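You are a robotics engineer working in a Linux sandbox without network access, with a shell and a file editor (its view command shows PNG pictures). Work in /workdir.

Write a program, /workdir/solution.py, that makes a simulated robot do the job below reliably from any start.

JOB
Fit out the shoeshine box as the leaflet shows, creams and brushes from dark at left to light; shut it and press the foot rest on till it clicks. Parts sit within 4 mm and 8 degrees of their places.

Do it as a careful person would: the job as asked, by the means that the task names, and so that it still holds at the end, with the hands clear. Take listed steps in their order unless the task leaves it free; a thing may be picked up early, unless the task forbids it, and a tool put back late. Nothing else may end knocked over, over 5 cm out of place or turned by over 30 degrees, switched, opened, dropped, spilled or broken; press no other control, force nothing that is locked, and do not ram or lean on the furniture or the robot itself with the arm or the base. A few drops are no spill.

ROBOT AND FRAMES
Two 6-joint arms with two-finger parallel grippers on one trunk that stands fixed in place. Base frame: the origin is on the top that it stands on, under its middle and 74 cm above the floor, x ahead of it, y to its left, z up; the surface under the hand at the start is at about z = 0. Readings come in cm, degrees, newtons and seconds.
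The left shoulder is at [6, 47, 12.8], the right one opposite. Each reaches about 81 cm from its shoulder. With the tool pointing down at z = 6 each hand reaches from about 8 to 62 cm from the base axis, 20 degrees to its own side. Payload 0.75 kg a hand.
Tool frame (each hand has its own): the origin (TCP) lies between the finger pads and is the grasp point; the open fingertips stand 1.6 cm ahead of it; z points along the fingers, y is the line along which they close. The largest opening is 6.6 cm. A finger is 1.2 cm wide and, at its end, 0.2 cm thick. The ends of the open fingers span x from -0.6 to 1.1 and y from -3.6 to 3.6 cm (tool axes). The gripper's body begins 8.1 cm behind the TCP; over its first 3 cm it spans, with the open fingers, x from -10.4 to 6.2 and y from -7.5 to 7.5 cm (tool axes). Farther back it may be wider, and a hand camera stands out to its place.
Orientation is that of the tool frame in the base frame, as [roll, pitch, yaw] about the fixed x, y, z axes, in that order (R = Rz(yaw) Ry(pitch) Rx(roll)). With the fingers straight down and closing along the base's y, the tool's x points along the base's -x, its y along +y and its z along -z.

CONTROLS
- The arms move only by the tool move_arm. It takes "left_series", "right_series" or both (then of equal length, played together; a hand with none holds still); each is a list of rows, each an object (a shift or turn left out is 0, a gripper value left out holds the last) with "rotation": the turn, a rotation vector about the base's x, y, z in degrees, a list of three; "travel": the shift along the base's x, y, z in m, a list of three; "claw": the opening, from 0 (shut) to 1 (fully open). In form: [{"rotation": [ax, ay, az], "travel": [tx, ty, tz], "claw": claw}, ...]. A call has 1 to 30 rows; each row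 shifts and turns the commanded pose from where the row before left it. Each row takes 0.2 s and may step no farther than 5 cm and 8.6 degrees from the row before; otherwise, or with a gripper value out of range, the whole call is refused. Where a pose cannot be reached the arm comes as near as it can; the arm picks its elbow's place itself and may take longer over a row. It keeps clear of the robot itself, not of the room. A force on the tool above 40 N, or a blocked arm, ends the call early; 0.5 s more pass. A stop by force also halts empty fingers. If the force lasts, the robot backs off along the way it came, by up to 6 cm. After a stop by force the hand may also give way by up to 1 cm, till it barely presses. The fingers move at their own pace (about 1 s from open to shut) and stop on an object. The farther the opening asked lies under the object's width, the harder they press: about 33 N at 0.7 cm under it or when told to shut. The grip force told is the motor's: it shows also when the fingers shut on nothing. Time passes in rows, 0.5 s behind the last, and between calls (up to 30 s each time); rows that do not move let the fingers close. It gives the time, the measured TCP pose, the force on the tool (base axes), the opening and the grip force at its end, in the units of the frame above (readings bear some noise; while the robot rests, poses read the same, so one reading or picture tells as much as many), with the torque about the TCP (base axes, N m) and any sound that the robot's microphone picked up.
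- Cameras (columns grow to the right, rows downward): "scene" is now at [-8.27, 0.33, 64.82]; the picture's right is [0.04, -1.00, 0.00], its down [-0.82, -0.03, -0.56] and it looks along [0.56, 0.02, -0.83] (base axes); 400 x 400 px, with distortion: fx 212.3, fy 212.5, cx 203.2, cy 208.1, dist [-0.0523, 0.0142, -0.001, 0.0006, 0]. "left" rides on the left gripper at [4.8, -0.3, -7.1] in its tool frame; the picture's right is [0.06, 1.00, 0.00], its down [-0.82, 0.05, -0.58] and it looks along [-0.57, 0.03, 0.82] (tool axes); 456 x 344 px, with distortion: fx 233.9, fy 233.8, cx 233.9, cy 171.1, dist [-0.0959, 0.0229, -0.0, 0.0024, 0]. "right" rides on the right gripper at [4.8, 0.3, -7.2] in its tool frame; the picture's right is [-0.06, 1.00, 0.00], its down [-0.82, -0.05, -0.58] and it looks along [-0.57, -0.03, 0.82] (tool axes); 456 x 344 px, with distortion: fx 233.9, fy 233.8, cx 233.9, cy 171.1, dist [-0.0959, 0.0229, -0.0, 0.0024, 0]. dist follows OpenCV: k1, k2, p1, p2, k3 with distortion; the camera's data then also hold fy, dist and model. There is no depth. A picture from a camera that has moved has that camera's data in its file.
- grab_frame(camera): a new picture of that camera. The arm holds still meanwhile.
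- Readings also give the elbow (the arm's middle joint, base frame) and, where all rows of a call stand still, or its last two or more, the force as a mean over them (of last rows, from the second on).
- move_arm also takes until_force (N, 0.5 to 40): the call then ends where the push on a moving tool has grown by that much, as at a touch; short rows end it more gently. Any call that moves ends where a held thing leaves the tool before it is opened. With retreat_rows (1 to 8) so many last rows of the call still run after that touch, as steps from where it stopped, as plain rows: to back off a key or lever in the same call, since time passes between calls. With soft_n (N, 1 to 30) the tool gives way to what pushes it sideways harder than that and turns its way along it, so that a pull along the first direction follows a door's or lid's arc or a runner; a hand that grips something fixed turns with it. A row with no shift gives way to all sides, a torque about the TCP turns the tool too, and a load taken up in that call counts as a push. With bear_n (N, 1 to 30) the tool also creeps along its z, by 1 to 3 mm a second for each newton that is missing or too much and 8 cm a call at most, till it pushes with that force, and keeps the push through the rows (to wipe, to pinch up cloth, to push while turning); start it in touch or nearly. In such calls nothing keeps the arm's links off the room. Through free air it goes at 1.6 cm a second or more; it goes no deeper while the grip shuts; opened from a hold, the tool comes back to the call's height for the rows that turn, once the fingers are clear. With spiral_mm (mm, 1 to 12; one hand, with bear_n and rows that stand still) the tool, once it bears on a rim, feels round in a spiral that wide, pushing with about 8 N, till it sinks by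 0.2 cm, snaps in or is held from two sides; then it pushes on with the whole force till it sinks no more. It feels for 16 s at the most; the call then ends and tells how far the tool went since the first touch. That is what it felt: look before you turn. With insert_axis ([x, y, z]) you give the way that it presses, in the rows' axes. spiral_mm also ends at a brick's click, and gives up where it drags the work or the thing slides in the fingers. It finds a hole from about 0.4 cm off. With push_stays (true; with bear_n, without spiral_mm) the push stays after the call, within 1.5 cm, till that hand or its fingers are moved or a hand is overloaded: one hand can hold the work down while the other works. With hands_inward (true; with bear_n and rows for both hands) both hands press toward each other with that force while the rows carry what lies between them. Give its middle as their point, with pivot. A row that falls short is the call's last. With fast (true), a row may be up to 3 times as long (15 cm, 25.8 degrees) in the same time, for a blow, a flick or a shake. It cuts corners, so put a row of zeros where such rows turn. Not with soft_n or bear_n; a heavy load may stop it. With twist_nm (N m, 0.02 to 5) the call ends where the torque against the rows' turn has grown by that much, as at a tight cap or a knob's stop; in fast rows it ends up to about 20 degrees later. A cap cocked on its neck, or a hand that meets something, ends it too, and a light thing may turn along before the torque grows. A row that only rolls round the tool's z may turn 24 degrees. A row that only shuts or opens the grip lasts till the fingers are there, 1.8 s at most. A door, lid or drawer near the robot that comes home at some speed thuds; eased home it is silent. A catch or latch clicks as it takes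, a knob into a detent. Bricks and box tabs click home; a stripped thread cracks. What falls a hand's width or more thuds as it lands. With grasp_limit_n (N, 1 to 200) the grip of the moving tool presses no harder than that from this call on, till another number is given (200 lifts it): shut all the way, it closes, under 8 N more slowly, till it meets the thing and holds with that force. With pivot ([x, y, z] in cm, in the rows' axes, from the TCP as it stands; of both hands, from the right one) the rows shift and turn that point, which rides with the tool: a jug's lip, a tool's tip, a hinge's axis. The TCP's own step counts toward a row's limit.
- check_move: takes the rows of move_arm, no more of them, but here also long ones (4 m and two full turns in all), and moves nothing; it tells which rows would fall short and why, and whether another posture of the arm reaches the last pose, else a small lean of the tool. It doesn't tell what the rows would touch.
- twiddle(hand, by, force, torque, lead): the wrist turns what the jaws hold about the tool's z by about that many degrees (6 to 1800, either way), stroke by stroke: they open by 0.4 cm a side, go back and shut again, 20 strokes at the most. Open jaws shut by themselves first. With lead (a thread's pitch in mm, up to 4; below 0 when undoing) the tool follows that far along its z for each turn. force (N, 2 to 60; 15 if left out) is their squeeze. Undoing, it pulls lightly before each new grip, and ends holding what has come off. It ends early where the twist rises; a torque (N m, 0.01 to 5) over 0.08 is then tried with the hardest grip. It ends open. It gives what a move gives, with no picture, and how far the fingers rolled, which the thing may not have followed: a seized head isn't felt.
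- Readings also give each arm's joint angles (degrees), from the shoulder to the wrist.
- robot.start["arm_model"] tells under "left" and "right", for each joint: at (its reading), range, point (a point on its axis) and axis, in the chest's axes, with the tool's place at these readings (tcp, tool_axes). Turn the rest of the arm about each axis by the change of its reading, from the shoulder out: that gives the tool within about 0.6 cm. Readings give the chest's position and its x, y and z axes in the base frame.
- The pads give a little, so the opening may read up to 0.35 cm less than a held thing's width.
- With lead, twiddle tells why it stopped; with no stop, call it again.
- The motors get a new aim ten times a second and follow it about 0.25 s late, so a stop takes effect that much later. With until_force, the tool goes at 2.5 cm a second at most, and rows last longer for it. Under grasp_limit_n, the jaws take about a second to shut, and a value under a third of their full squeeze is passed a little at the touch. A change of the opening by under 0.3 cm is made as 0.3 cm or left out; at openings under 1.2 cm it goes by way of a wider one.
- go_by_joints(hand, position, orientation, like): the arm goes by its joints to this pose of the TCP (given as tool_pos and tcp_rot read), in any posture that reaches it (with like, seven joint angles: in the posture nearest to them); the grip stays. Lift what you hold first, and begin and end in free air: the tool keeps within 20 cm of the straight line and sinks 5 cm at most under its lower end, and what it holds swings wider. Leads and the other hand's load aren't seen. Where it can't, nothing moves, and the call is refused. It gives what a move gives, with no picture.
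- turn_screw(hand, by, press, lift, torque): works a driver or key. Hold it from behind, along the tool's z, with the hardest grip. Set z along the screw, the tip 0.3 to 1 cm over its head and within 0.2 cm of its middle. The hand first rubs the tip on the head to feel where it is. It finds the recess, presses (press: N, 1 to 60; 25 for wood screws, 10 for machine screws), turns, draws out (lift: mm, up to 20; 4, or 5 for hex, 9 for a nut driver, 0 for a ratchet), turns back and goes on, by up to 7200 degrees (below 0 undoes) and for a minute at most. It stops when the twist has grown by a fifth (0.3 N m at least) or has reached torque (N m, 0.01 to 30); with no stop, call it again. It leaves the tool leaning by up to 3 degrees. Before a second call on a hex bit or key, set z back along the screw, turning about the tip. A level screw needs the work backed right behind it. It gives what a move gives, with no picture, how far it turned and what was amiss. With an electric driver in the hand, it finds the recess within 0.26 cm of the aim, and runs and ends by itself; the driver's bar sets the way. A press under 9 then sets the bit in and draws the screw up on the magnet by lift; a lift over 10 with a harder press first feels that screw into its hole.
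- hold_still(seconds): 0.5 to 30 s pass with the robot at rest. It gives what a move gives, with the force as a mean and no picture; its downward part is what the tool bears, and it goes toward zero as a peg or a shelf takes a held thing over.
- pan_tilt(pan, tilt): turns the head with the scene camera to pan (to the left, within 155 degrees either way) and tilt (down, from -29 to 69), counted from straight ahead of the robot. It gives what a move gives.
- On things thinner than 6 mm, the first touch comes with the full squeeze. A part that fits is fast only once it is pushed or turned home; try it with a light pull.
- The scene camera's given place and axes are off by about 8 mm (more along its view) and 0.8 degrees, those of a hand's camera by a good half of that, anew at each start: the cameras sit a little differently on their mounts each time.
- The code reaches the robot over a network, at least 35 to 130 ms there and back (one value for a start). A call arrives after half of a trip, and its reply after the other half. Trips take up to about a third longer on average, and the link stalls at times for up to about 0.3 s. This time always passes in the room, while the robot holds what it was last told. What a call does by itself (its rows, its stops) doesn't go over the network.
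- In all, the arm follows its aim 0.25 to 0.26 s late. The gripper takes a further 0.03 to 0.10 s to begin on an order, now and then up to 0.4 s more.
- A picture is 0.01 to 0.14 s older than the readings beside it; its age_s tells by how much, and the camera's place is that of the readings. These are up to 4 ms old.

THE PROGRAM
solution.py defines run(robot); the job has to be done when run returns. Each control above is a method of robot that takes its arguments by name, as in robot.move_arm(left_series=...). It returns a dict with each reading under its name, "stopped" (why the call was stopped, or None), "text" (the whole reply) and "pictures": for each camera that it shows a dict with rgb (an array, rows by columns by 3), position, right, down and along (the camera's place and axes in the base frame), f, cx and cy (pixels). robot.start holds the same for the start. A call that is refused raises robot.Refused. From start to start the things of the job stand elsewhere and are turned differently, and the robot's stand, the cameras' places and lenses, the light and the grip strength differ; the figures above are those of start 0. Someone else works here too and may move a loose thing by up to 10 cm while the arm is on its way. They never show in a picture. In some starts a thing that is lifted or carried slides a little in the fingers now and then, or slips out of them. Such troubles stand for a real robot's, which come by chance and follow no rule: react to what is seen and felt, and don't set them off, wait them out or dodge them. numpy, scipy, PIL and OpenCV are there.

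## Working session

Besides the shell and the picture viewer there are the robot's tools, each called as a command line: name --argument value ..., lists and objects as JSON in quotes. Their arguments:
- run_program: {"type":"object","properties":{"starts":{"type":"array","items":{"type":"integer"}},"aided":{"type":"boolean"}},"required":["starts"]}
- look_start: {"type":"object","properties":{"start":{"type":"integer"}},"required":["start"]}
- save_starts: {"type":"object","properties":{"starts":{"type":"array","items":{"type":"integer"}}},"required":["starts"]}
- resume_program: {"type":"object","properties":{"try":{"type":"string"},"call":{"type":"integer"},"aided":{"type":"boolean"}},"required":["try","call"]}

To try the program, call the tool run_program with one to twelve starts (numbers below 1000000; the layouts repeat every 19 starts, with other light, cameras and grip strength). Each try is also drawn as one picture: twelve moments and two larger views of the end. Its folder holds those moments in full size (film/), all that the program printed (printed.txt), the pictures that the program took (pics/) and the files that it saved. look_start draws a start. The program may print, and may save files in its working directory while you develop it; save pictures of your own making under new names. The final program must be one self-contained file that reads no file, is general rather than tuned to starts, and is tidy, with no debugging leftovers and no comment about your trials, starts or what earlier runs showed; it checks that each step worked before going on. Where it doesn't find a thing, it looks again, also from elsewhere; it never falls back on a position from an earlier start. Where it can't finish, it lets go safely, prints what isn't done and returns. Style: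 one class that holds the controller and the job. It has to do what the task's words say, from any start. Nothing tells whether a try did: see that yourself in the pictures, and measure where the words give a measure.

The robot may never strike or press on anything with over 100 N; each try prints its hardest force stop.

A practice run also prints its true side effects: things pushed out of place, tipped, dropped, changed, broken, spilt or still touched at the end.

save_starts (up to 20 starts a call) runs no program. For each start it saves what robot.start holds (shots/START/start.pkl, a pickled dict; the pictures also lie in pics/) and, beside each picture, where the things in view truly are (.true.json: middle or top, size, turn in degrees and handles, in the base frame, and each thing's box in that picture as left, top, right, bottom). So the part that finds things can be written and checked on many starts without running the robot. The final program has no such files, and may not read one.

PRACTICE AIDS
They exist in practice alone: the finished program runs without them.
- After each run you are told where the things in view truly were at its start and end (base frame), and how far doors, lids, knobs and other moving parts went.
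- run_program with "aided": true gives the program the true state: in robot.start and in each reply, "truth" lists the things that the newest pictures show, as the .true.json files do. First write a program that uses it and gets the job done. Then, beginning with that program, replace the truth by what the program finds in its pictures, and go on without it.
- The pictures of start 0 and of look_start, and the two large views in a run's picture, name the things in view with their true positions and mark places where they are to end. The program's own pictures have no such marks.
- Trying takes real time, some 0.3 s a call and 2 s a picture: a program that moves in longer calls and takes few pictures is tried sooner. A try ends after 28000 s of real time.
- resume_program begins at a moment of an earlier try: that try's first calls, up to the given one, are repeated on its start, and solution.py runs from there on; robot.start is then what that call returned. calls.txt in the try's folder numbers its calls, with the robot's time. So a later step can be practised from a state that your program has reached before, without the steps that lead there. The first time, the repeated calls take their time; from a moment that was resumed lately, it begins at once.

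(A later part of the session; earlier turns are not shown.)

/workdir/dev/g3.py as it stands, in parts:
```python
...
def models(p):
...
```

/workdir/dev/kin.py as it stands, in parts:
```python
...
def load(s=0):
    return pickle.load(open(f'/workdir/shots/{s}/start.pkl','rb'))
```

View /workdir/pics/m1.png

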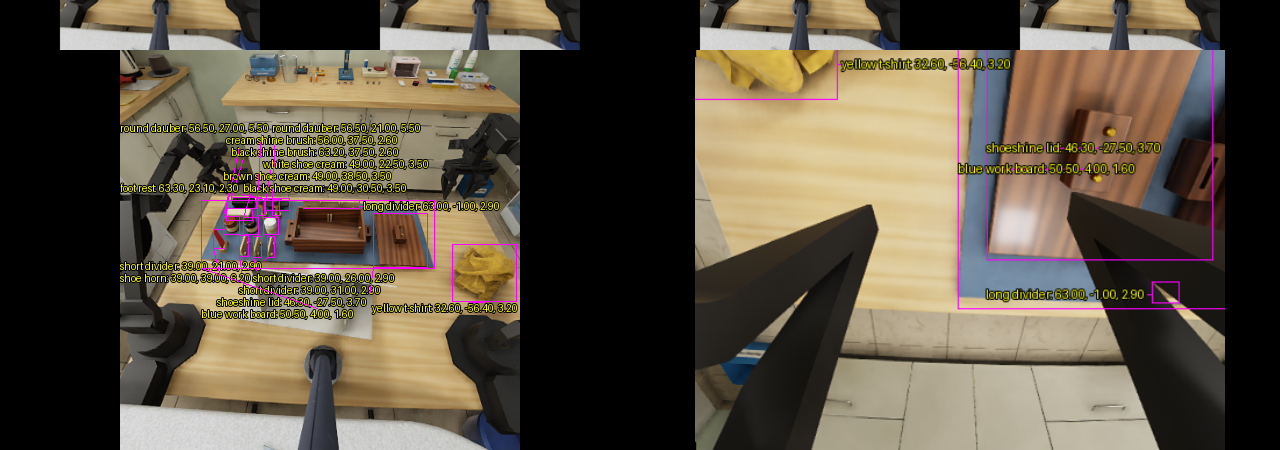

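View /workdir/pics/l2.png

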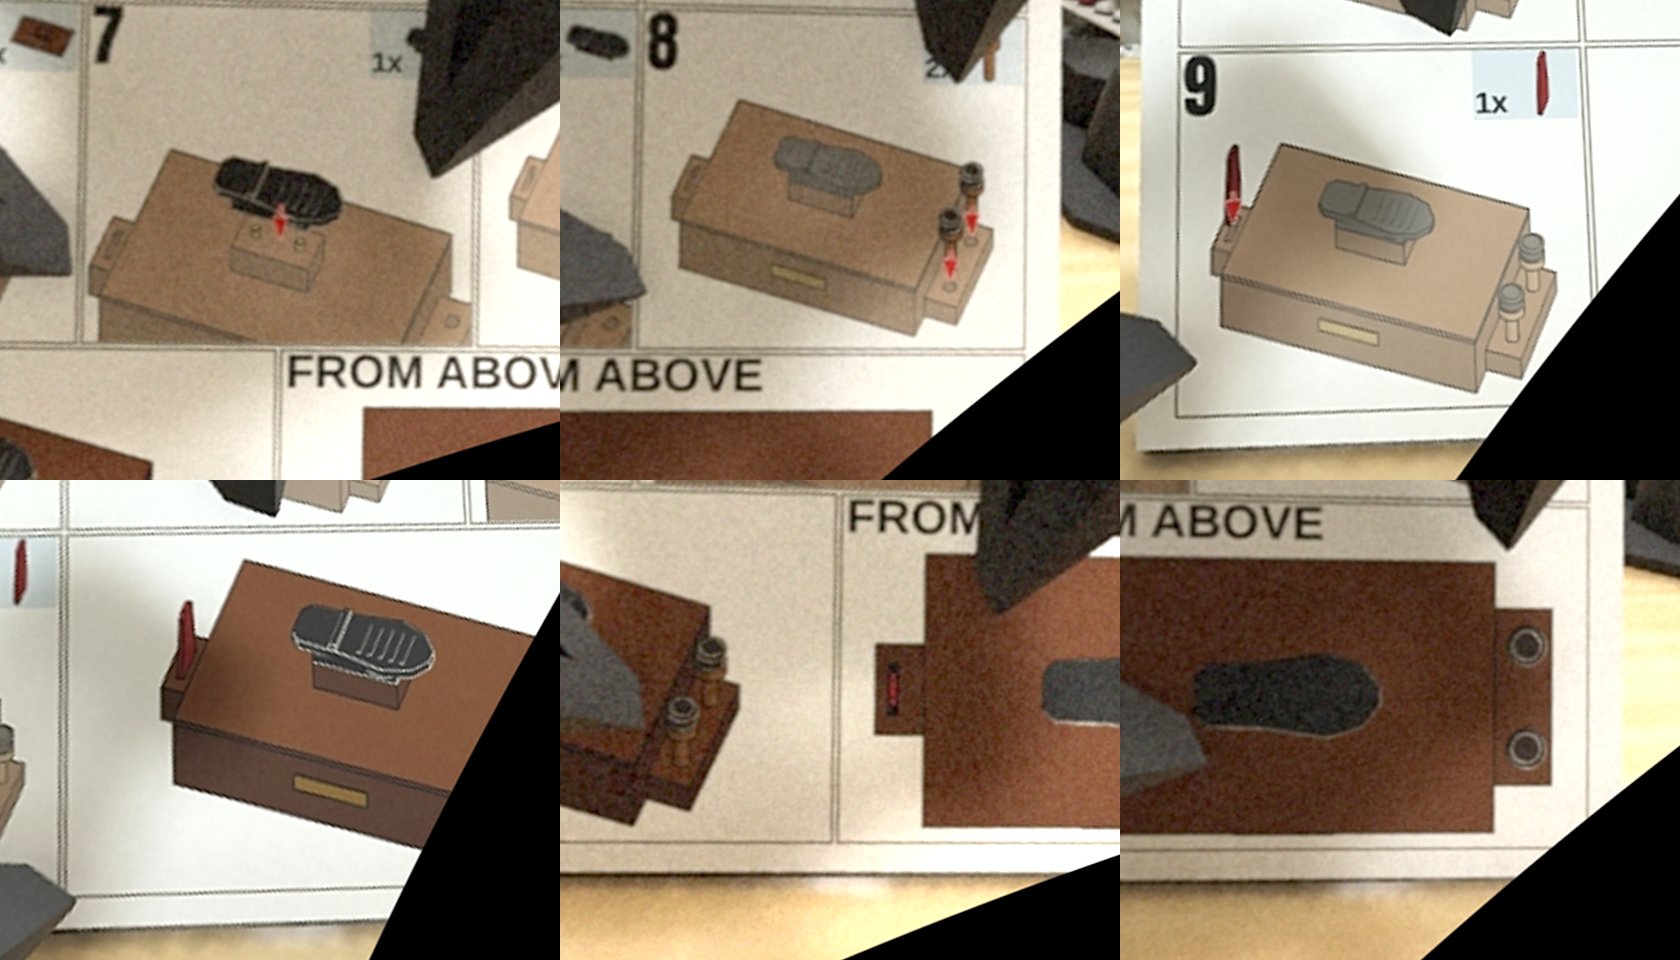

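View /workdir/pics/l1.png

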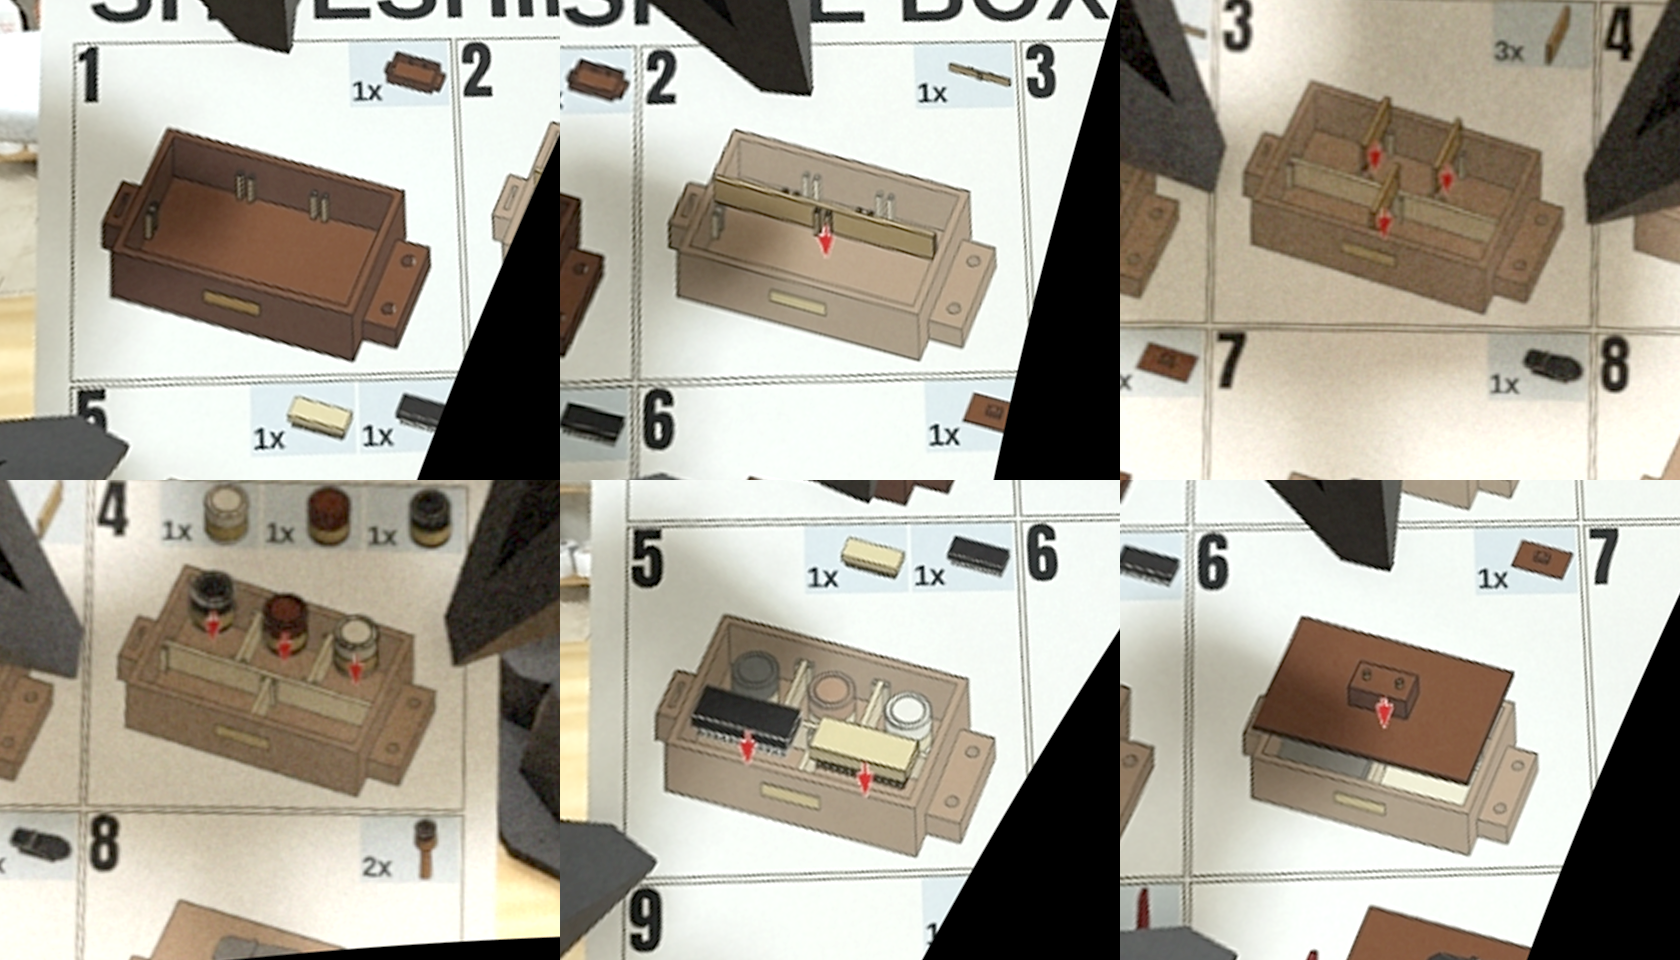

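```bash
mkdir -p /workdir/src; cd /workdir/src; cat > a_geo.py <<'E'
"""Fit out the shoeshine box with two arms.

Lengths are in cm and angles in degrees; poses are 4 x 4 matrices. One Kalman
filter holds the poses of all things and the errors of the arms and cameras.
It is fed by fitting the edges of small solid models to the pictures. Grasps,
hand-overs and paths are searched against the same models.
"""
from functools import lru_cache
from types import SimpleNamespace

import cv2
import numpy as np
from scipy.spatial import ConvexHull
from scipy.spatial.transform import Rotation

HANDS = ("left", "right")
OTHER = {"left": "right", "right": "left"}
X, Y, Z = np.eye(3)


# ---------------------------------------------------------------- geometry

def pose(rotation=np.eye(3), position=(0, 0, 0)):
    rotation, position = np.asarray(rotation, float), np.asarray(position, float)
    T = np.zeros(np.broadcast_shapes(rotation.shape[:-2], position.shape[:-1]) + (4, 4))
    T[..., :3, :3], T[..., :3, 3], T[..., 3, 3] = rotation, position, 1
    return T


def turn(axis, degrees):
    """Rotation matrices about the coordinate axis 0, 1 or 2."""
    angle = np.radians(degrees)
    R = np.zeros(np.shape(angle) + (3, 3))
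    i, j = (axis + 1) % 3, (axis + 2) % 3
    R[..., axis, axis] = 1
    R[..., i, i] = R[..., j, j] = np.cos(angle)
    R[..., j, i], R[..., i, j] = np.sin(angle), -np.sin(angle)
    return R


def at(x=0.0, y=0.0, z=0.0, yaw=0.0):
    return pose(turn(2, yaw), (x, y, z))


def inv(T):
    R = np.swapaxes(T[..., :3, :3], -1, -2)
    return pose(R, -(R @ T[..., :3, 3:])[..., 0])


def apply(T, points):
    return points @ np.swapaxes(T[..., :3, :3], -1, -2) + T[..., None, :3, 3]


def shifted(T, step):
    return pose(position=step) @ T


def motion(v):
    """The pose of a small motion: a shift and a rotation vector."""
    return pose(Rotation.from_rotvec(v[3:], degrees=True).as_matrix(), v[:3])


def twist(T):
    return np.r_[T[:3, 3], Rotation.from_matrix(T[:3, :3]).as_rotvec(degrees=True)]


def adjoint(T):
    """Carries small motions from the frame T to the frame that T is given in."""
    R, A = T[:3, :3], np.zeros((6, 6))
    A[:3, :3] = A[3:, 3:] = R
    A[:3, 3:] = np.radians(np.cross(T[:3, 3], R.T).T)
    return A


def unit(v):
    return v / np.maximum(norm(v), 1e-9)[..., None]


def norm(v):
    return np.linalg.norm(v, axis=-1)


def angle_between(a, b):
    return np.degrees(np.arccos(np.clip((unit(a) * unit(b)).sum(-1), -1, 1)))


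# -------------------------------------------------------------- kinematics

def arm_geometry(model, chest):
    """Link lengths and joint ranges; the listed third joint does not move."""
    points, moving = np.array(model["point"]), [0, 1, 3, 4, 5, 6]
    upper = points[3] - points[1]
    return SimpleNamespace(
        shoulder=points[1] + chest, upper=norm(upper), fore=norm(points[5] - points[3]),
        hand=norm(model["tcp"] - points[5]), crank=angle_between(upper, Z) - abs(model["at"][1]),
        low=np.array(model["range"])[moving, 0], high=np.array(model["range"])[moving, 1])


def links(arm, q):
    """Poses of the upper arm, the forearm and the tool for joint angles q."""
    R1 = turn(2, q[..., 0]) @ turn(1, q[..., 1])
    R2 = R1 @ turn(1, q[..., 2] - 90)
    R3 = R2 @ turn(0, q[..., 3]) @ turn(1, q[..., 4]) @ turn(0, q[..., 5]) @ turn(1, 90)
    elbow = arm.shoulder + arm.upper * R1 @ turn(1, CRANK)[:, 2]
    tip = elbow + arm.fore * R2[..., 0] + arm.hand * R3[..., 2]
    return pose(R1, arm.shoulder), pose(R2, elbow), pose(R3, tip)


def solve(arm, T):
    """Joint angles for tool poses, with the elbow up and the wrist bent down."""
    wrist = T[..., :3, 3] - arm.hand * T[..., :3, 2] - arm.shoulder
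    azimuth = np.degrees(np.arctan2(wrist[..., 1], wrist[..., 0]))
    cosine = (norm(wrist) ** 2 - arm.upper ** 2 - arm.fore ** 2) / (2 * arm.upper * arm.fore)
    bend = np.arccos(np.clip(cosine, -1, 1))
    slope = (np.arctan2(norm(wrist[..., :2]), wrist[..., 2])
             - np.arctan2(arm.fore * np.sin(bend), arm.upper + arm.fore * np.cos(bend)))
    shoulder, elbow = np.degrees(slope) - CRANK, np.degrees(bend) + CRANK
    forearm = turn(2, azimuth) @ turn(1, shoulder + elbow - 90)
    M = np.swapaxes(forearm, -1, -2) @ T[..., :3, :3] @ turn(1, -90)
    hand = (np.arctan2(M[..., 1, 0], -M[..., 2, 0]), np.arccos(np.clip(M[..., 0, 0], -1, 1)),
            np.arctan2(M[..., 0, 1], M[..., 0, 2]))
    return np.stack([azimuth, shoulder, elbow, *np.degrees(hand)], -1)
E
python3 - <<'E'
import re
s=open('a_geo.py').read()
s=s.replace('''    upper = points[3] - points[1]
    return SimpleNamespace(
        shoulder=points[1] + chest, upper=norm(upper), fore=norm(points[5] - points[3]),
        hand=norm(model["tcp"] - points[5]), crank=angle_between(upper, Z) - abs(model["at"][1]),
''','''    return SimpleNamespace(
        shoulder=points[1] + chest, upper=norm(points[3] - points[1]),
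        fore=norm(points[5] - points[3]), hand=norm(model["tcp"] - points[5]),
''').replace('''# -------------------------------------------------------------- kinematics

''','''# -------------------------------------------------------------- kinematics

CRANK = 11.23  # the elbow sits this far ahead of the upper arm's beam


''')
open('a_geo.py','w').write(s)
E
cat a_geo.py > ../solution.py; cat >> ../solution.py <<'E'
import pickle,time
def run(robot):
    st=robot.start; A={h:arm_geometry(st['arm_model'][h],np.array(st['chest position'])) for h in HANDS}
    rd=lambda r,h: pose(Rotation.from_euler('xyz',r[h+'_tcp_rot'],degrees=True).as_matrix(),r[h+'_tool_pos'])
    cmd={h:rd(st,h) for h in HANDS}; u={h:solve(A[h],cmd[h]) for h in HANDS}; q=dict(u); log=[]; t0=time.time()
    print(u,[st[h+'_joint angles'] for h in HANDS])
    def send(U,tag):
        rows={}
        for h in U:
            rows[h+'_series']=[]
            for v in U[h]:
                T=links(A[h],v)[2]; rows[h+'_series'].append({'travel':((T[:3,3]-cmd[h][:3,3])/100).tolist(),'rotation':twist(T@inv(cmd[h]))[3:].tolist()}); cmd[h]=T; u[h]=v
        r=robot.move_arm(**rows)
        if r['stopped'] or 'reach' in r['text']: print(r['text'][:300])
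        for h in HANDS: q[h]=solve(A[h],rd(r,h))
        log.append((tag,dict(u),dict(q),r))
    def go(Q,n): send({h:list(np.linspace(u[h],Q[h],n+1)[1:])+[Q[h]] for h in Q},'go')
    go({h:u[h]*[1,0,0,1,1,1]+[0,0,65,0,0,0] for h in HANDS},12)
    Q={'left':np.array([-30,38,45,10,85,40.]),'right':np.array([30,38,45,15,80,30.])}
    go({h:Q[h]*[1,0,0,1,1,1]+[0,0,65,0,0,0] for h in HANDS},28)
    go(Q,15)
    rs=np.random.RandomState(0); d=np.array([.25,.85,.7,.2,.3,.25])
    side={h:np.sign(u[h]-q[h]) for h in HANDS}
    for trial in range(12):
        mode=trial%3
        G={h:solve(A[h],links(A[h],Q[h])[2]@motion(rs.randn(6)*[.3,.3,.3,1,1,1])) for h in HANDS}
        for it in range(6):
            U={}
            for h in HANDS:
                e=G[h]-q[h]
                if mode==0:
                    s=np.where(abs(e)>.06,np.sign(e),side[h]); v=u[h]+e*.9+(s-side[h])*d*.8; side[h]=s; U[h]=[v,v]
                elif mode==1:
                    v=u[h]+e*.9-side[h]*d; side[h]=side[h]*0; U[h]=[v+d*k for k in(1,1,-1,-1,.8,-.6,0)]
                else:
                    v=u[h]+e; U[h]=[v,v]; side[h]=np.sign(e)*(it==5)
            send(U,(trial,mode,it,G))
        r=robot.hold_still(seconds=2); log.append((('hold',mode,6,G),dict(u),{h:solve(A[h],rd(r,h)) for h in HANDS},r))
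    print('real',t0,time.time()-t0,len(log))
    pickle.dump(log,open('log.pkl','wb'))
E
```

```text
(no output)
```

run_program --starts '[0,1,2]'

```text
start 0: the program ran to its end; ended at 143 s after 87 calls; force stops 0; side effects: none; picture: runs/008_start0/film.png
truly, at the start (base frame, cm): long divider middle [63.0, -1.0, 2.9], turned 90.0 degrees; short divider middle [39.0, 21.0, 2.9], turned 90.0 degrees; short divider middle [39.0, 26.0, 2.9], turned 90.0 degrees; short divider middle [39.0, 31.0, 2.9], turned 90.0 degrees; black shoe cream middle [49.0, 30.5, 3.5], turned 90.0 degrees; brown shoe cream middle [49.0, 38.5, 3.5], turned 90.0 degrees; white shoe cream middle [49.0, 22.5, 3.5], turned 90.0 degrees; black shine brush middle [63.2, 37.5, 2.6], turned 90.0 degrees; cream shine brush middle [56.0, 37.5, 2.6], turned 90.0 degrees; round dauber middle [56.5, 21.0, 5.5], turned 90.0 degrees; round dauber middle [56.5, 27.0, 5.5], turned 90.0 degrees; shoe horn middle [39.0, 39.0, 6.2], turned 90.0 degrees; shoeshine lid middle [50.5, -29.8, 3.7], turned 180.0 degrees; foot rest middle [63.3, 23.1, 2.3], turned 90.0 degrees; shoeshine box leaflet middle [19.7, 5.7, 13.3], turned 84.0 degrees; shoeshine box middle [47.0, -0.2, 4.6], turned 90.0 degrees
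truly, at the end (base frame, cm): long divider middle [63.0, -1.0, 2.9], turned 90.0 degrees; short divider middle [39.0, 21.0, 2.9], turned 90.0 degrees; short divider middle [39.0, 26.0, 2.9], turned 90.0 degrees; short divider middle [39.0, 31.0, 2.9], turned 90.0 degrees; black shoe cream middle [49.0, 30.5, 3.5], turned 90.0 degrees; brown shoe cream middle [49.0, 38.5, 3.5], turned 90.0 degrees; white shoe cream middle [49.0, 22.5, 3.5], turned 90.0 degrees; black shine brush middle [63.2, 37.5, 2.6], turned 90.0 degrees; cream shine brush middle [56.0, 37.5, 2.6], turned 90.0 degrees; round dauber middle [56.5, 21.0, 5.5], turned 90.0 degrees; round dauber middle [56.5, 27.0, 5.5], turned 90.0 degrees; shoe horn middle [39.0, 39.0, 6.2], turned 90.0 degrees; shoeshine lid middle [50.5, -29.8, 3.7], turned 180.0 degrees; foot rest middle [63.3, 23.1, 2.3], turned 90.0 degrees; shoeshine box middle [47.0, -0.2, 4.6], turned 90.0 degrees; blue work board middle [50.5, 4.0, 1.6], turned 90.0 degrees
{'left': array([5.10814055e+01, 2.78973602e+00, 7.80742259e+01, 9.78492399e-02,
       1.00761010e+02, 5.08867920e+01]), 'right': array([ 60.73891813,  20.90796126,  51.09963949,   0.12000694,
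       109.20772406,  60.37108886])} [[-51.1, 2.8, 0.0, 78.0, -0.1, 100.8, -50.9], [60.7, 21.0, 0.0, 51.0, 0.1, 109.3, 60.3]]
real 1798757176.912961 100.5280544757843 87

start 1: the program ran to its end; ended at 140 s after 87 calls; force stops 0; side effects: none; picture: runs/008_start1/film.png
truly, at the start (base frame, cm): long divider middle [63.0, -1.0, 2.9], turned 90.0 degrees; short divider middle [39.0, 21.0, 2.9], turned 90.0 degrees; short divider middle [39.0, 26.0, 2.9], turned 90.0 degrees; short divider middle [39.0, 31.0, 2.9], turned 90.0 degrees; black shoe cream middle [49.0, 30.5, 3.5], turned 90.0 degrees; brown shoe cream middle [49.0, 38.5, 3.5], turned 90.0 degrees; white shoe cream middle [49.0, 22.5, 3.5], turned 90.0 degrees; black shine brush middle [63.2, 37.5, 2.6], turned 90.0 degrees; cream shine brush middle [56.0, 37.5, 2.6], turned 90.0 degrees; round dauber middle [56.5, 21.0, 5.5], turned 90.0 degrees; round dauber middle [56.5, 27.0, 5.5], turned 90.0 degrees; shoe horn middle [39.0, 39.0, 6.2], turned 90.0 degrees; shoeshine lid middle [50.5, -29.8, 3.7], turned 180.0 degrees; foot rest middle [63.3, 23.1, 2.3], turned 90.0 degrees; shoeshine box middle [47.0, -0.2, 4.6], turned 90.0 degrees; shoeshine box leaflet middle [19.6, 9.7, 13.3], turned 87.0 degrees
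truly, at the end (base frame, cm): long divider middle [63.0, -1.0, 2.9], turned 90.0 degrees; short divider middle [39.0, 21.0, 2.9], turned 90.0 degrees; short divider middle [39.0, 26.0, 2.9], turned 90.0 degrees; short divider middle [39.0, 31.0, 2.9], turned 90.0 degrees; black shoe cream middle [49.0, 30.5, 3.5], turned 90.0 degrees; brown shoe cream middle [49.0, 38.5, 3.5], turned 90.0 degrees; white shoe cream middle [49.0, 22.5, 3.5], turned 90.0 degrees; black shine brush middle [63.2, 37.5, 2.6], turned 90.0 degrees; cream shine brush middle [56.0, 37.5, 2.6], turned 90.0 degrees; round dauber middle [56.5, 21.0, 5.5], turned 90.0 degrees; round dauber middle [56.5, 27.0, 5.5], turned 90.0 degrees; shoe horn middle [39.0, 39.0, 6.2], turned 90.0 degrees; shoeshine lid middle [50.5, -29.8, 3.7], turned 180.0 degrees; foot rest middle [63.3, 23.1, 2.3], turned 90.0 degrees; shoeshine box middle [47.0, -0.2, 4.6], turned 90.0 degrees; blue work board middle [50.5, 4.0, 1.6], turned 90.0 degrees
{'left': array([-4.91085328e+01, -2.90051990e-01,  7.37890756e+01,  7.90470411e-02,
        1.07498104e+02, -4.87812325e+01]), 'right': array([5.48946750e+01, 3.38996742e+01, 3.85446543e+01, 1.29924712e-02,
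       1.08915734e+02, 5.44910612e+01])} [[49.1, -0.3, 0.0, 73.8, 0.0, 107.6, 48.8], [54.9, 34.0, 0.0, 38.4, 0.1, 109.0, 54.5]]
real 1798757176.930013 98.06532144546509 87

start 2: the program ran to its end; ended at 141 s after 87 calls; force stops 0; side effects: none; picture: runs/008_start2/film.png
truly, at the start (base frame, cm): long divider middle [63.0, -1.0, 2.9], turned 90.0 degrees; short divider middle [39.0, 21.0, 2.9], turned 90.0 degrees; short divider middle [39.0, 26.0, 2.9], turned 90.0 degrees; short divider middle [39.0, 31.0, 2.9], turned 90.0 degrees; black shoe cream middle [49.0, 30.5, 3.5], turned 90.0 degrees; brown shoe cream middle [49.0, 38.5, 3.5], turned 90.0 degrees; white shoe cream middle [49.0, 22.5, 3.5], turned 90.0 degrees; black shine brush middle [63.2, 37.5, 2.6], turned 90.0 degrees; cream shine brush middle [56.0, 37.5, 2.6], turned 90.0 degrees; round dauber middle [56.5, 21.0, 5.5], turned 90.0 degrees; round dauber middle [56.5, 27.0, 5.5], turned 90.0 degrees; shoe horn middle [39.0, 39.0, 6.2], turned 90.0 degrees; shoeshine lid middle [50.5, -29.8, 3.7], turned 180.0 degrees; foot rest middle [63.3, 23.1, 2.3], turned 90.0 degrees; shoeshine box leaflet middle [20.1, -6.0, 13.3], turned 96.0 degrees; shoeshine box middle [47.0, -0.2, 4.6], turned 90.0 degrees
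truly, at the end (base frame, cm): long divider middle [63.0, -1.0, 2.9], turned 90.0 degrees; short divider middle [39.0, 21.0, 2.9], turned 90.0 degrees; short divider middle [39.0, 26.0, 2.9], turned 90.0 degrees; short divider middle [39.0, 31.0, 2.9], turned 90.0 degrees; black shoe cream middle [49.0, 30.5, 3.5], turned 90.0 degrees; brown shoe cream middle [49.0, 38.5, 3.5], turned 90.0 degrees; white shoe cream middle [49.0, 22.5, 3.5], turned 90.0 degrees; black shine brush middle [63.2, 37.5, 2.6], turned 90.0 degrees; cream shine brush middle [56.0, 37.5, 2.6], turned 90.0 degrees; round dauber middle [56.5, 21.0, 5.5], turned 90.0 degrees; round dauber middle [56.5, 27.0, 5.5], turned 90.0 degrees; shoe horn middle [39.0, 39.0, 6.2], turned 90.0 degrees; shoeshine lid middle [50.5, -29.8, 3.7], turned 180.0 degrees; foot rest middle [63.3, 23.1, 2.3], turned 90.0 degrees; shoeshine box middle [47.0, -0.2, 4.6], turned 90.0 degrees; blue work board middle [50.5, 4.0, 1.6], turned 90.0 degrees
{'left': array([5.10543796e+01, 1.73262385e+00, 8.83194787e+01, 8.10068374e-02,
       9.14322547e+01, 5.08457555e+01]), 'right': array([5.44955315e+01, 3.11182130e+01, 4.32871736e+01, 5.42627059e-03,
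       1.06954722e+02, 5.41893724e+01])} [[-51.1, 1.7, 0.0, 88.3, -0.1, 91.5, -50.9], [54.5, 31.1, 0.0, 43.2, 0.0, 107.0, 54.1]]
real 1798757176.9308054 97.37393593788147 87
```

```bash
cd /workdir/dev; cat > s1.py <<'E'
import sys,pickle; sys.path.insert(0,'../src')
from a_geo import *
np.set_printoptions(precision=2,suppress=True,linewidth=220)
st=pickle.load(open('../shots/0/start.pkl','rb')); A={h:arm_geometry(st['arm_model'][h],np.array(st['chest position'])) for h in HANDS}
R={}
for s in range(3):
    L=pickle.load(open(f'../runs/008_start{s}/log.pkl','rb'))
    for tag,u,q,r in L[3:]:
        for h in HANDS:
            T=links(A[h],q[h])[2]; G=links(A[h],tag[3][h])[2]
            e=np.r_[(T-G)[:3,3]*10,twist(T@inv(G))[3:]]; R.setdefault((tag[1],tag[2]),[]).append(e)
            if s==1 and h=='left' and tag[0] in(0,1,2,3): print(tag[:3],'u-G',u[h]-tag[3][h],'q-G',q[h]-tag[3][h],'mm',e[:3])
for k in sorted(R): print(k,np.sqrt((np.array(R[k])**2).mean(0)))
E
python3 s1.py
```

```text
(0, 0, 0) u-G [ 0.14  0.79 -0.54  1.26 -1.17 -0.52] q-G [ 0.42  1.62 -1.48 -0.23  0.66  0.43] mm [ 3.76  1.82 -8.16]
(0, 0, 1) u-G [-0.64 -2.02  1.9   1.46 -2.24 -0.91] q-G [ 0.02  0.7  -0.15  0.29 -0.38  0.12] mm [ 2.46  0.02 -5.76]
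(0, 0, 2) u-G [-0.66 -2.66  2.04  0.89 -1.42 -1.02] q-G [-0.06 -0.68  1.32 -0.03 -0.53 -0.13] mm [-2.14  0.42 -0.56]
(0, 0, 3) u-G [-0.61 -0.69 -0.27  0.91 -0.94 -0.5 ] q-G [-0.06 -0.23 -0.46 -0.14  0.17 -0.25] mm [-0.14 -1.18  4.74]
(0, 0, 4) u-G [-0.15 -0.48  1.26  1.35 -1.58 -0.27] q-G [ 0.21  0.07  0.34 -0.05 -0.32  0.48] mm [ 1.06  1.62 -2.46]
(0, 0, 5) u-G [-0.74 -1.9  -0.16  1.4  -0.81 -1.11] q-G [ 0.    0.08 -0.82  0.15  0.72 -0.05] mm [-0.04  0.62  3.54]
(1, 1, 0) u-G [-0.42 -0.99  1.03  0.93 -1.51 -0.79] q-G [-0.05  0.51  0.73 -0.31 -0.17 -0.01] mm [-1.68 -0.89 -9.43]
(1, 1, 1) u-G [-0.37 -1.45  0.37  1.21 -1.35 -0.78] q-G [ 0.1  -0.1   0.61 -0.21 -0.72  0.04] mm [ 0.72 -0.19 -2.23]
(1, 1, 2) u-G [-0.46 -1.36 -0.18  1.4  -0.71 -0.82] q-G [ 0.1  -0.22 -0.74  0.03  0.24 -0.07] mm [1.32 0.51 6.37]
(1, 1, 3) u-G [-0.55 -1.17  0.49  1.38 -0.92 -0.75] q-G [-0.14 -0.17  0.43  0.06  0.16 -0.1 ] mm [-2.08 -0.09 -0.83]
(1, 1, 4) u-G [-0.43 -1.01  0.1   1.32 -1.06 -0.67] q-G [-0.04  0.26  0.   -0.   -0.23  0.01] mm [ 0.62 -0.89 -2.43]
(1, 1, 5) u-G [-0.39 -1.24  0.1   1.32 -0.86 -0.68] q-G [ 0.04 -0.51  0.63 -0.03 -0.12 -0.19] mm [-1.28  1.11  1.47]
(2, 2, 0) u-G [-0.43 -0.73 -0.53  1.35 -0.74 -0.49] q-G [ 0.25  0.79 -0.67  0.04  0.23 -0.1 ] mm [ 2.64  1.51 -3.91]
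(2, 2, 1) u-G [-0.68 -1.52  0.15  1.3  -0.96 -0.39] q-G [ 0.17  0.23 -0.34 -0.12 -0.03  0.16] mm [ 1.64  0.51 -0.31]
(2, 2, 2) u-G [-0.85 -1.75  0.49  1.43 -0.93 -0.55] q-G [-0.01  0.23 -0.43 -0.12  0.21  0.13] mm [ 0.34 -0.79  0.09]
(2, 2, 3) u-G [-0.84 -1.98  0.92  1.55 -1.14 -0.67] q-G [-0.02  0.08 -0.14 -0.15  0.19  0.22] mm [-0.46 -0.49 -0.21]
(2, 2, 4) u-G [-0.83 -2.06  1.06  1.7  -1.32 -0.89] q-G [-0.06 -0.1   0.25  0.23 -0.2   0.13] mm [ 0.04  0.21 -0.21]
(2, 2, 5) u-G [-0.77 -1.96  0.81  1.47 -1.12 -1.02] q-G [-0.06 -0.12  0.27  0.23 -0.2   0.12] mm [-0.06  0.21 -0.11]
(3, 0, 0) u-G [-0.81 -1.86  0.64  1.44 -1.26 -0.97] q-G [-0.5  -0.28  0.13  0.18  0.38  0.08] mm [-3.57 -2.99  1.78]
(3, 0, 1) u-G [-0.36 -1.61  0.52  1.28 -1.61 -1.04] q-G [-0.27 -0.32  0.17  0.17 -0.57 -0.2 ] mm [ 0.13 -2.49  2.78]
(3, 0, 2) u-G [-0.12 -1.31  0.37  1.13 -0.61 -0.47] q-G [ 0.1  -0.44 -0.32 -0.1   0.94 -0.16] mm [-2.07  1.91  5.48]
(3, 0, 3) u-G [-0.6  -0.92  1.77  1.54 -1.94 -0.32] q-G [ 0.09 -0.4   1.6   0.22 -1.21  0.2 ] mm [ 0.03  1.71 -4.52]
(3, 0, 4) u-G [-0.68 -0.56 -0.79  1.03 -0.37 -0.91] q-G [ 0.06 -0.24 -0.45 -0.11  0.57 -0.06] mm [-0.67  0.71  4.58]
(3, 0, 5) u-G [-0.74 -0.34  0.74  1.44 -1.37 -0.45] q-G [-0.    0.    0.08  0.07 -0.28  0.05] mm [ 0.73 -0.19 -0.22]
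(0, 0) [2.36 3.67 5.97 0.33 0.64 0.4 ]
(0, 1) [1.17 1.04 1.97 0.23 0.29 0.16]
(0, 2) [1.28 1.01 3.34 0.24 0.33 0.14]
(0, 3) [0.9  1.06 3.06 0.27 0.29 0.12]
(0, 4) [1.03 1.15 3.2  0.23 0.23 0.17]
(0, 5) [0.94 0.93 3.33 0.25 0.26 0.16]
(0, 6) [0.88 0.92 3.6  0.26 0.28 0.15]
(1, 0) [1.46 1.48 4.42 0.31 0.45 0.3 ]
(1, 1) [1.22 1.15 3.52 0.22 0.33 0.18]
(1, 2) [1.02 1.28 4.42 0.26 0.38 0.15]
(1, 3) [1.32 0.94 3.93 0.21 0.33 0.17]
(1, 4) [0.99 1.17 5.05 0.27 0.41 0.25]
(1, 5) [0.96 0.82 3.23 0.2  0.26 0.14]
(1, 6) [0.93 0.72 3.28 0.18 0.25 0.15]
(2, 0) [2.21 2.55 5.2  0.3  0.48 0.31]
(2, 1) [0.97 0.9  2.37 0.26 0.35 0.18]
(2, 2) [0.95 0.59 2.   0.16 0.31 0.14]
(2, 3) [1.11 0.77 3.3  0.2  0.27 0.16]
(2, 4) [1.21 0.91 2.98 0.28 0.44 0.15]
(2, 5) [1.14 1.05 3.24 0.18 0.31 0.25]
(2, 6) [1.07 1.06 3.46 0.18 0.32 0.26]
```

```bash
cd /workdir/dev; cat > s2.py <<'E'
import sys,pickle; sys.path.insert(0,'../src')
from a_geo import *
np.set_printoptions(precision=2,suppress=True,linewidth=220)
st=pickle.load(open('../shots/0/start.pkl','rb')); A={h:arm_geometry(st['arm_model'][h],np.array(st['chest position'])) for h in HANDS}
def jac(h,q):
    T=links(A[h],q)[2]; J=[]
    for j in range(6):
        G=links(A[h],q+np.eye(6)[j]*.01)[2]; J.append(np.r_[(G-T)[:3,3]/100,np.radians(twist(G@inv(T))[3:])]/np.radians(.01))
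    return np.array(J)
ims=[]
for s in range(3):
    L=pickle.load(open(f'../runs/008_start{s}/log.pkl','rb'))
    for h in HANDS:
        tau=np.array([-jac(h,q[h])@np.r_[r[h+'_wrist_force'],r[h+'_ft_torque']] for tag,u,q,r in L[2:]])
        U=np.array([u[h] for tag,u,q,r in L[2:]]); Q=np.array([q[h] for tag,u,q,r in L[2:]]); D=U-Q
        print(s,h,'corr',np.array([np.corrcoef(D[:,j],tau[:,j])[0,1] for j in range(6)]),'tau range',tau.min(0),tau.max(0),'D mean',D.mean(0),'sd',D.std(0))
        if s==1 and h=='left':
            for k in range(1,36): print(L[k+2][0][:3],'%.1f'%(L[k+2][3]['clock']-L[k+1][3]['clock']),'du',U[k]-U[k-1],'dq',Q[k]-Q[k-1],'D',D[k],'tau',tau[k])
print(L[10][3]['text'][:400])
E
python3 s2.py
```

```text
0 left corr [ 0.24 -0.4   0.43  0.16 -0.03  0.48] tau range [-0.91 -2.13 -2.72 -0.29 -1.96 -0.09] [0.75 1.1  2.21 0.25 1.92 0.07] D mean [ 0.11  0.1  -1.89 -0.24  1.1   0.22] sd [0.24 0.7  0.81 0.15 0.46 0.21]
0 right corr [ 0.12 -0.11  0.26  0.22  0.17  0.62] tau range [-1.04 -1.36 -2.09 -0.22 -1.78 -0.09] [0.96 1.25 1.92 0.34 1.8  0.08] D mean [ 0.34  0.25 -2.01 -0.64  0.98  0.39] sd [0.22 0.6  0.6  0.15 0.39 0.22]
1 left corr [ 0.27 -0.18  0.28 -0.07  0.19  0.55] tau range [-0.66 -1.45 -2.05 -0.21 -1.66 -0.12] [0.98 1.14 2.02 0.31 1.72 0.08] D mean [-0.54 -1.2   0.53  1.34 -1.21 -0.77] sd [0.18 0.62 0.51 0.13 0.33 0.25]
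(0, 0, 0) 1.0 du [ 0.84  3.29 -4.9   0.6   3.42 -0.48] dq [ 0.92  3.76 -5.67  0.44  3.92 -0.1 ] D [-0.28 -0.83  0.93  1.49 -1.83 -0.95] tau [-0.11 -1.15 -2.01  0.09 -1.66 -0.01]
(0, 0, 1) 1.0 du [-0.78 -2.82  2.45  0.21 -1.07 -0.39] dq [-0.4  -0.92  1.32  0.51 -1.04 -0.31] D [-0.66 -2.73  2.05  1.18 -1.86 -1.03] tau [ 0.04  0.33  1.43 -0.01  1.47 -0.05]
(0, 0, 2) 1.1 du [-0.02 -0.63  0.14 -0.58  0.82 -0.11] dq [-0.08 -1.38  1.47 -0.31 -0.15 -0.26] D [-0.6  -1.98  0.72  0.91 -0.89 -0.89] tau [ 0.66 -0.07  1.19  0.11  1.42 -0.04]
(0, 0, 3) 1.0 du [ 0.05  1.97 -2.31  0.02  0.48  0.52] dq [-0.    0.45 -1.78 -0.11  0.7  -0.12] D [-0.55 -0.46  0.19  1.05 -1.11 -0.25] tau [-0.41 -1.   -1.91  0.03 -1.59  0.08]
(0, 0, 4) 1.0 du [ 0.46  0.21  1.53  0.44 -0.63  0.23] dq [ 0.28  0.29  0.8   0.08 -0.49  0.74] D [-0.37 -0.55  0.92  1.41 -1.26 -0.76] tau [ 0.02  0.   -0.66  0.08 -0.75 -0.01]
(0, 0, 5) 1.0 du [-0.59 -1.42 -1.43  0.05  0.77 -0.84] dq [-0.21  0.02 -1.16  0.2   1.04 -0.53] D [-0.75 -1.98  0.65  1.25 -1.53 -1.06] tau [-0.04 -0.52 -0.    0.03  0.3  -0.03]
('hold', 0, 6) 2.5 du [0. 0. 0. 0. 0. 0.] dq [ 0.   -0.02 -0.1  -0.06  0.04  0.  ] D [-0.75 -1.96  0.76  1.32 -1.57 -1.06] tau [ 0.11 -0.33  0.13  0.05  0.34 -0.06]
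(1, 1, 0) 2.2 du [-0.43 -0.43  3.65  0.89 -3.18  0.1 ] dq [-0.81 -0.9   4.11  0.97 -3.42 -0.18] D [-0.37 -1.5   0.29  1.24 -1.34 -0.78] tau [-0.12 -0.68 -1.24  0.06 -0.96 -0.05]
(1, 1, 1) 1.9 du [ 0.05 -0.46 -0.66  0.28  0.15  0.01] dq [ 0.15 -0.61 -0.12  0.1  -0.55  0.05] D [-0.47 -1.35 -0.24  1.42 -0.63 -0.82] tau [0.98 0.1  0.78 0.31 0.83 0.04]
(1, 1, 2) 2.0 du [-0.09  0.09 -0.55  0.19  0.65 -0.03] dq [ 0.   -0.12 -1.35  0.24  0.96 -0.11] D [-0.56 -1.14  0.56  1.37 -0.94 -0.75] tau [ 0.05  0.88  1.53 -0.1   1.19 -0.03]
(1, 1, 3) 2.0 du [-0.09  0.2   0.67 -0.03 -0.21  0.06] dq [-0.24  0.04  1.17  0.03 -0.07 -0.03] D [-0.41 -0.99  0.06  1.31 -1.08 -0.66] tau [-0.04 -1.09 -1.52  0.15 -1.04 -0.01]
(1, 1, 4) 2.0 du [ 0.12  0.16 -0.39 -0.06 -0.15  0.09] dq [ 0.09  0.43 -0.42 -0.07 -0.39  0.11] D [-0.38 -1.27  0.1   1.32 -0.84 -0.68] tau [ 0.48 -0.49  0.31  0.2   0.66  0.02]
(1, 1, 5) 2.0 du [ 0.04 -0.23 -0.    0.    0.21 -0.01] dq [ 0.09 -0.77  0.62 -0.02  0.11 -0.2 ] D [-0.43 -0.73 -0.53  1.35 -0.74 -0.49] tau [-0.21 -0.44 -0.39 -0.09 -0.2  -0.04]
('hold', 1, 6) 2.6 du [0. 0. 0. 0. 0. 0.] dq [-0.03 -0.01 -0.04  0.08 -0.01 -0.03] D [-0.39 -0.72 -0.49  1.26 -0.73 -0.46] tau [ 0.29 -0.18 -0.36  0.15 -0.32  0.  ]
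(2, 2, 0) 1.2 du [-0.29 -2.05  4.08  0.54 -2.25  1.17] dq [-0.01 -1.26  3.45  0.5  -2.02  1.1 ] D [-0.68 -1.52  0.15  1.3  -0.96 -0.39] tau [-0.16  0.02  0.76 -0.08  0.81  0.04]
(2, 2, 1) 0.9 du [-0.25 -0.79  0.67 -0.04 -0.23  0.1 ] dq [-0.08 -0.56  0.33 -0.16 -0.26  0.26] D [-0.85 -1.75  0.49  1.43 -0.93 -0.55] tau [-0.14  0.3   1.6  -0.15  1.52  0.04]
(2, 2, 2) 1.0 du [-0.17 -0.23  0.34  0.12  0.03 -0.16] dq [-0.18 -0.   -0.09  0.    0.25 -0.04] D [-0.84 -1.98  0.92  1.55 -1.14 -0.67] tau [-0.05  0.17  1.62 -0.08  1.65  0.03]
(2, 2, 3) 1.0 du [ 0.01 -0.23  0.43  0.12 -0.21 -0.13] dq [-0.01 -0.14  0.29 -0.03 -0.03  0.09] D [-0.83 -2.06  1.06  1.7  -1.32 -0.89] tau [-0.02  0.79  1.96 -0.15  1.59  0.02]
(2, 2, 4) 0.9 du [ 0.02 -0.08  0.14  0.15 -0.19 -0.22] dq [-0.04 -0.18  0.39  0.38 -0.39 -0.09] D [-0.77 -1.96  0.81  1.47 -1.12 -1.02] tau [ 0.25  0.7   1.99 -0.03  1.67 -0.03]
(2, 2, 5) 1.0 du [ 0.06  0.1  -0.25 -0.23  0.2  -0.13] dq [-0.01 -0.02  0.02  0.    0.   -0.01] D [-0.71 -1.84  0.54  1.24 -0.92 -1.14] tau [ 0.57  0.7   2.02  0.07  1.72 -0.07]
('hold', 2, 6) 2.6 du [0. 0. 0. 0. 0. 0.] dq [-0.   -0.13  0.18 -0.06 -0.12 -0.03] D [-0.7  -1.7   0.36  1.3  -0.8  -1.11] tau [ 0.03  0.32  1.59 -0.09  1.47 -0.04]
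(3, 0, 0) 1.1 du [ 0.96  0.18 -0.89 -1.83 -1.73 -1.57] dq [ 0.56  0.06 -1.04 -1.79 -0.89 -1.63] D [-0.31 -1.58  0.51  1.26 -1.65 -1.05] tau [-0.13 -0.24  0.14 -0.08  0.26 -0.03]
(3, 0, 1) 1.0 du [ 0.45  0.25 -0.12 -0.16 -0.35 -0.07] dq [ 0.24 -0.05  0.04 -0.01 -0.96 -0.28] D [-0.09 -1.28  0.35  1.11 -1.04 -0.85] tau [ 0.18  0.14  0.66 -0.    0.57 -0.04]
(3, 0, 2) 1.0 du [ 0.24  0.29 -0.15 -0.16  0.99  0.58] dq [ 0.36 -0.11 -0.49 -0.28  1.51  0.04] D [-0.21 -0.87  0.69  1.23 -1.55 -0.31] tau [-0.08 -0.34 -1.6   0.07 -1.48  0.04]
(3, 0, 3) 1.1 du [-0.49  0.4   1.41  0.41 -1.33  0.14] dq [-0.01  0.04  1.92  0.32 -2.15  0.36] D [-0.69 -0.52  0.17  1.32 -0.73 -0.53] tau [-0.18  0.12  0.53 -0.1   0.47  0.06]
(3, 0, 4) 1.0 du [-0.08  0.36 -2.56 -0.51  1.57 -0.58] dq [-0.02  0.16 -2.05 -0.32  1.78 -0.26] D [-0.74 -0.32 -0.34  1.13 -0.94 -0.85] tau [-0.66 -1.03 -2.05 -0.13 -1.57 -0.09]
(3, 0, 5) 1.2 du [-0.06  0.22  1.53  0.42 -0.99  0.45] dq [-0.07  0.24  0.53  0.18 -0.85  0.11] D [-0.73 -0.34  0.66  1.37 -1.09 -0.5 ] tau [0.2  0.77 0.61 0.06 0.19 0.01]
('hold', 0, 6) 2.5 du [0. 0. 0. 0. 0. 0.] dq [-0.07  0.02  0.12  0.08 -0.05 -0.07] D [-0.67 -0.36  0.55  1.29 -1.04 -0.43] tau [ 0.05  0.51  0.58 -0.03  0.31 -0.04]
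(4, 1, 0) 2.0 du [-0.56  1.15 -4.58 -0.29  3.24 -0.57] dq [-0.74  1.53 -4.47 -0.51  3.37 -0.12] D [-0.48 -0.75  0.44  1.51 -1.17 -0.87] tau [-0.27 -0.43 -1.31 -0.01 -1.22  0.01]
(4, 1, 1) 2.0 du [-0.08  0.6   0.04  0.3  -0.05 -0.14] dq [-0.05  0.97 -0.24  0.29 -0.06 -0.  ] D [-0.52 -1.12  0.72  1.52 -1.16 -1.01] tau [-0.09  0.91  1.38 -0.15  0.99 -0.02]
(4, 1, 2) 2.1 du [-0.04 -0.27  0.26  0.04  0.01 -0.14] dq [ 0.03 -0.14  0.69  0.16 -0.36 -0.21] D [-0.58 -1.24  0.28  1.4  -0.79 -0.94] tau [ 0.03  0.27  0.72 -0.08  0.68 -0.01]
(4, 1, 3) 2.0 du [-0.06 -0.14 -0.37 -0.11  0.33  0.05] dq [-0.01 -0.4  -0.66 -0.09  0.93 -0.07] D [-0.64 -0.98  0.57  1.38 -1.39 -0.82] tau [-0.17 -0.98 -1.36  0.03 -0.92  0.01]
(4, 1, 4) 2.2 du [-0.06  0.22  0.22 -0.03 -0.5   0.11] dq [-0.09  0.37  0.78  0.07 -0.88  0.09] D [-0.62 -1.13  0.02  1.29 -1.02 -0.8 ] tau [ 0.15  0.05  0.66 -0.01  0.67 -0.02]
(4, 1, 5) 2.0 du [ 0.02 -0.11 -0.48 -0.09  0.29  0.03] dq [-0.03  0.02 -1.09 -0.25  0.43 -0.11] D [-0.57 -1.26  0.63  1.45 -1.16 -0.66] tau [-0.23 -0.24 -0.23 -0.04 -0.11  0.01]
('hold', 1, 6) 2.6 du [0. 0. 0. 0. 0. 0.] dq [ 0.01 -0.21  0.36  0.2  -0.06  0.02] D [-0.58 -1.06  0.27  1.25 -1.09 -0.68] tau [ 0.14 -0.52 -0.58  0.15 -0.34  0.04]
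1 right corr [ 0.26 -0.18  0.35  0.04  0.18  0.56] tau range [-0.93 -1.86 -2.35 -0.3  -1.8  -0.07] [0.8  1.14 2.15 0.24 1.86 0.09] D mean [ 0.28  0.18 -1.61 -0.56  0.7   0.15] sd [0.23 0.65 0.58 0.15 0.36 0.19]
2 left corr [ 0.31 -0.26  0.44 -0.02  0.11  0.5 ] tau range [-0.77 -1.97 -2.24 -0.27 -1.78 -0.08] [0.89 1.44 2.1  0.31 1.88 0.07] D mean [-0.02 -0.09 -1.78 -0.08  1.02 -0.03] sd [0.27 0.7  0.68 0.15 0.39 0.23]
2 right corr [ 0.11 -0.17  0.45  0.05 -0.08  0.54] tau range [-0.92 -1.61 -2.53 -0.24 -2.1  -0.08] [1.04 1.19 2.13 0.3  1.93 0.07] D mean [ 0.29  0.19 -1.85 -0.52  0.9   0.37] sd [0.23 0.69 0.76 0.14 0.41 0.2 ]
clock: 23.9
left_tool_pos: [57.42, 21.92, 17.2]
left_tcp_rot: [164.8, 1.5, 110.7]
left_wrist_force: [3.0, -2.1, 1.8]
left_ft_torque: [0.06, 0.05, 0.0]
left_gripper_width: 6.59
left_gripper_force: 0.1
left_joint angles: [29.8, 39.5, 0.0, 42.4, -10.8, 87.3, -39.9]
left_elbow: [26.51, 35.29, 32.21]
right_tool_pos: [54.26, -13.64, 19.08]
right_tcp_rot: [158.9, 7.1, 178.9]
right_wrist_force: [2.0, 0.2,
```

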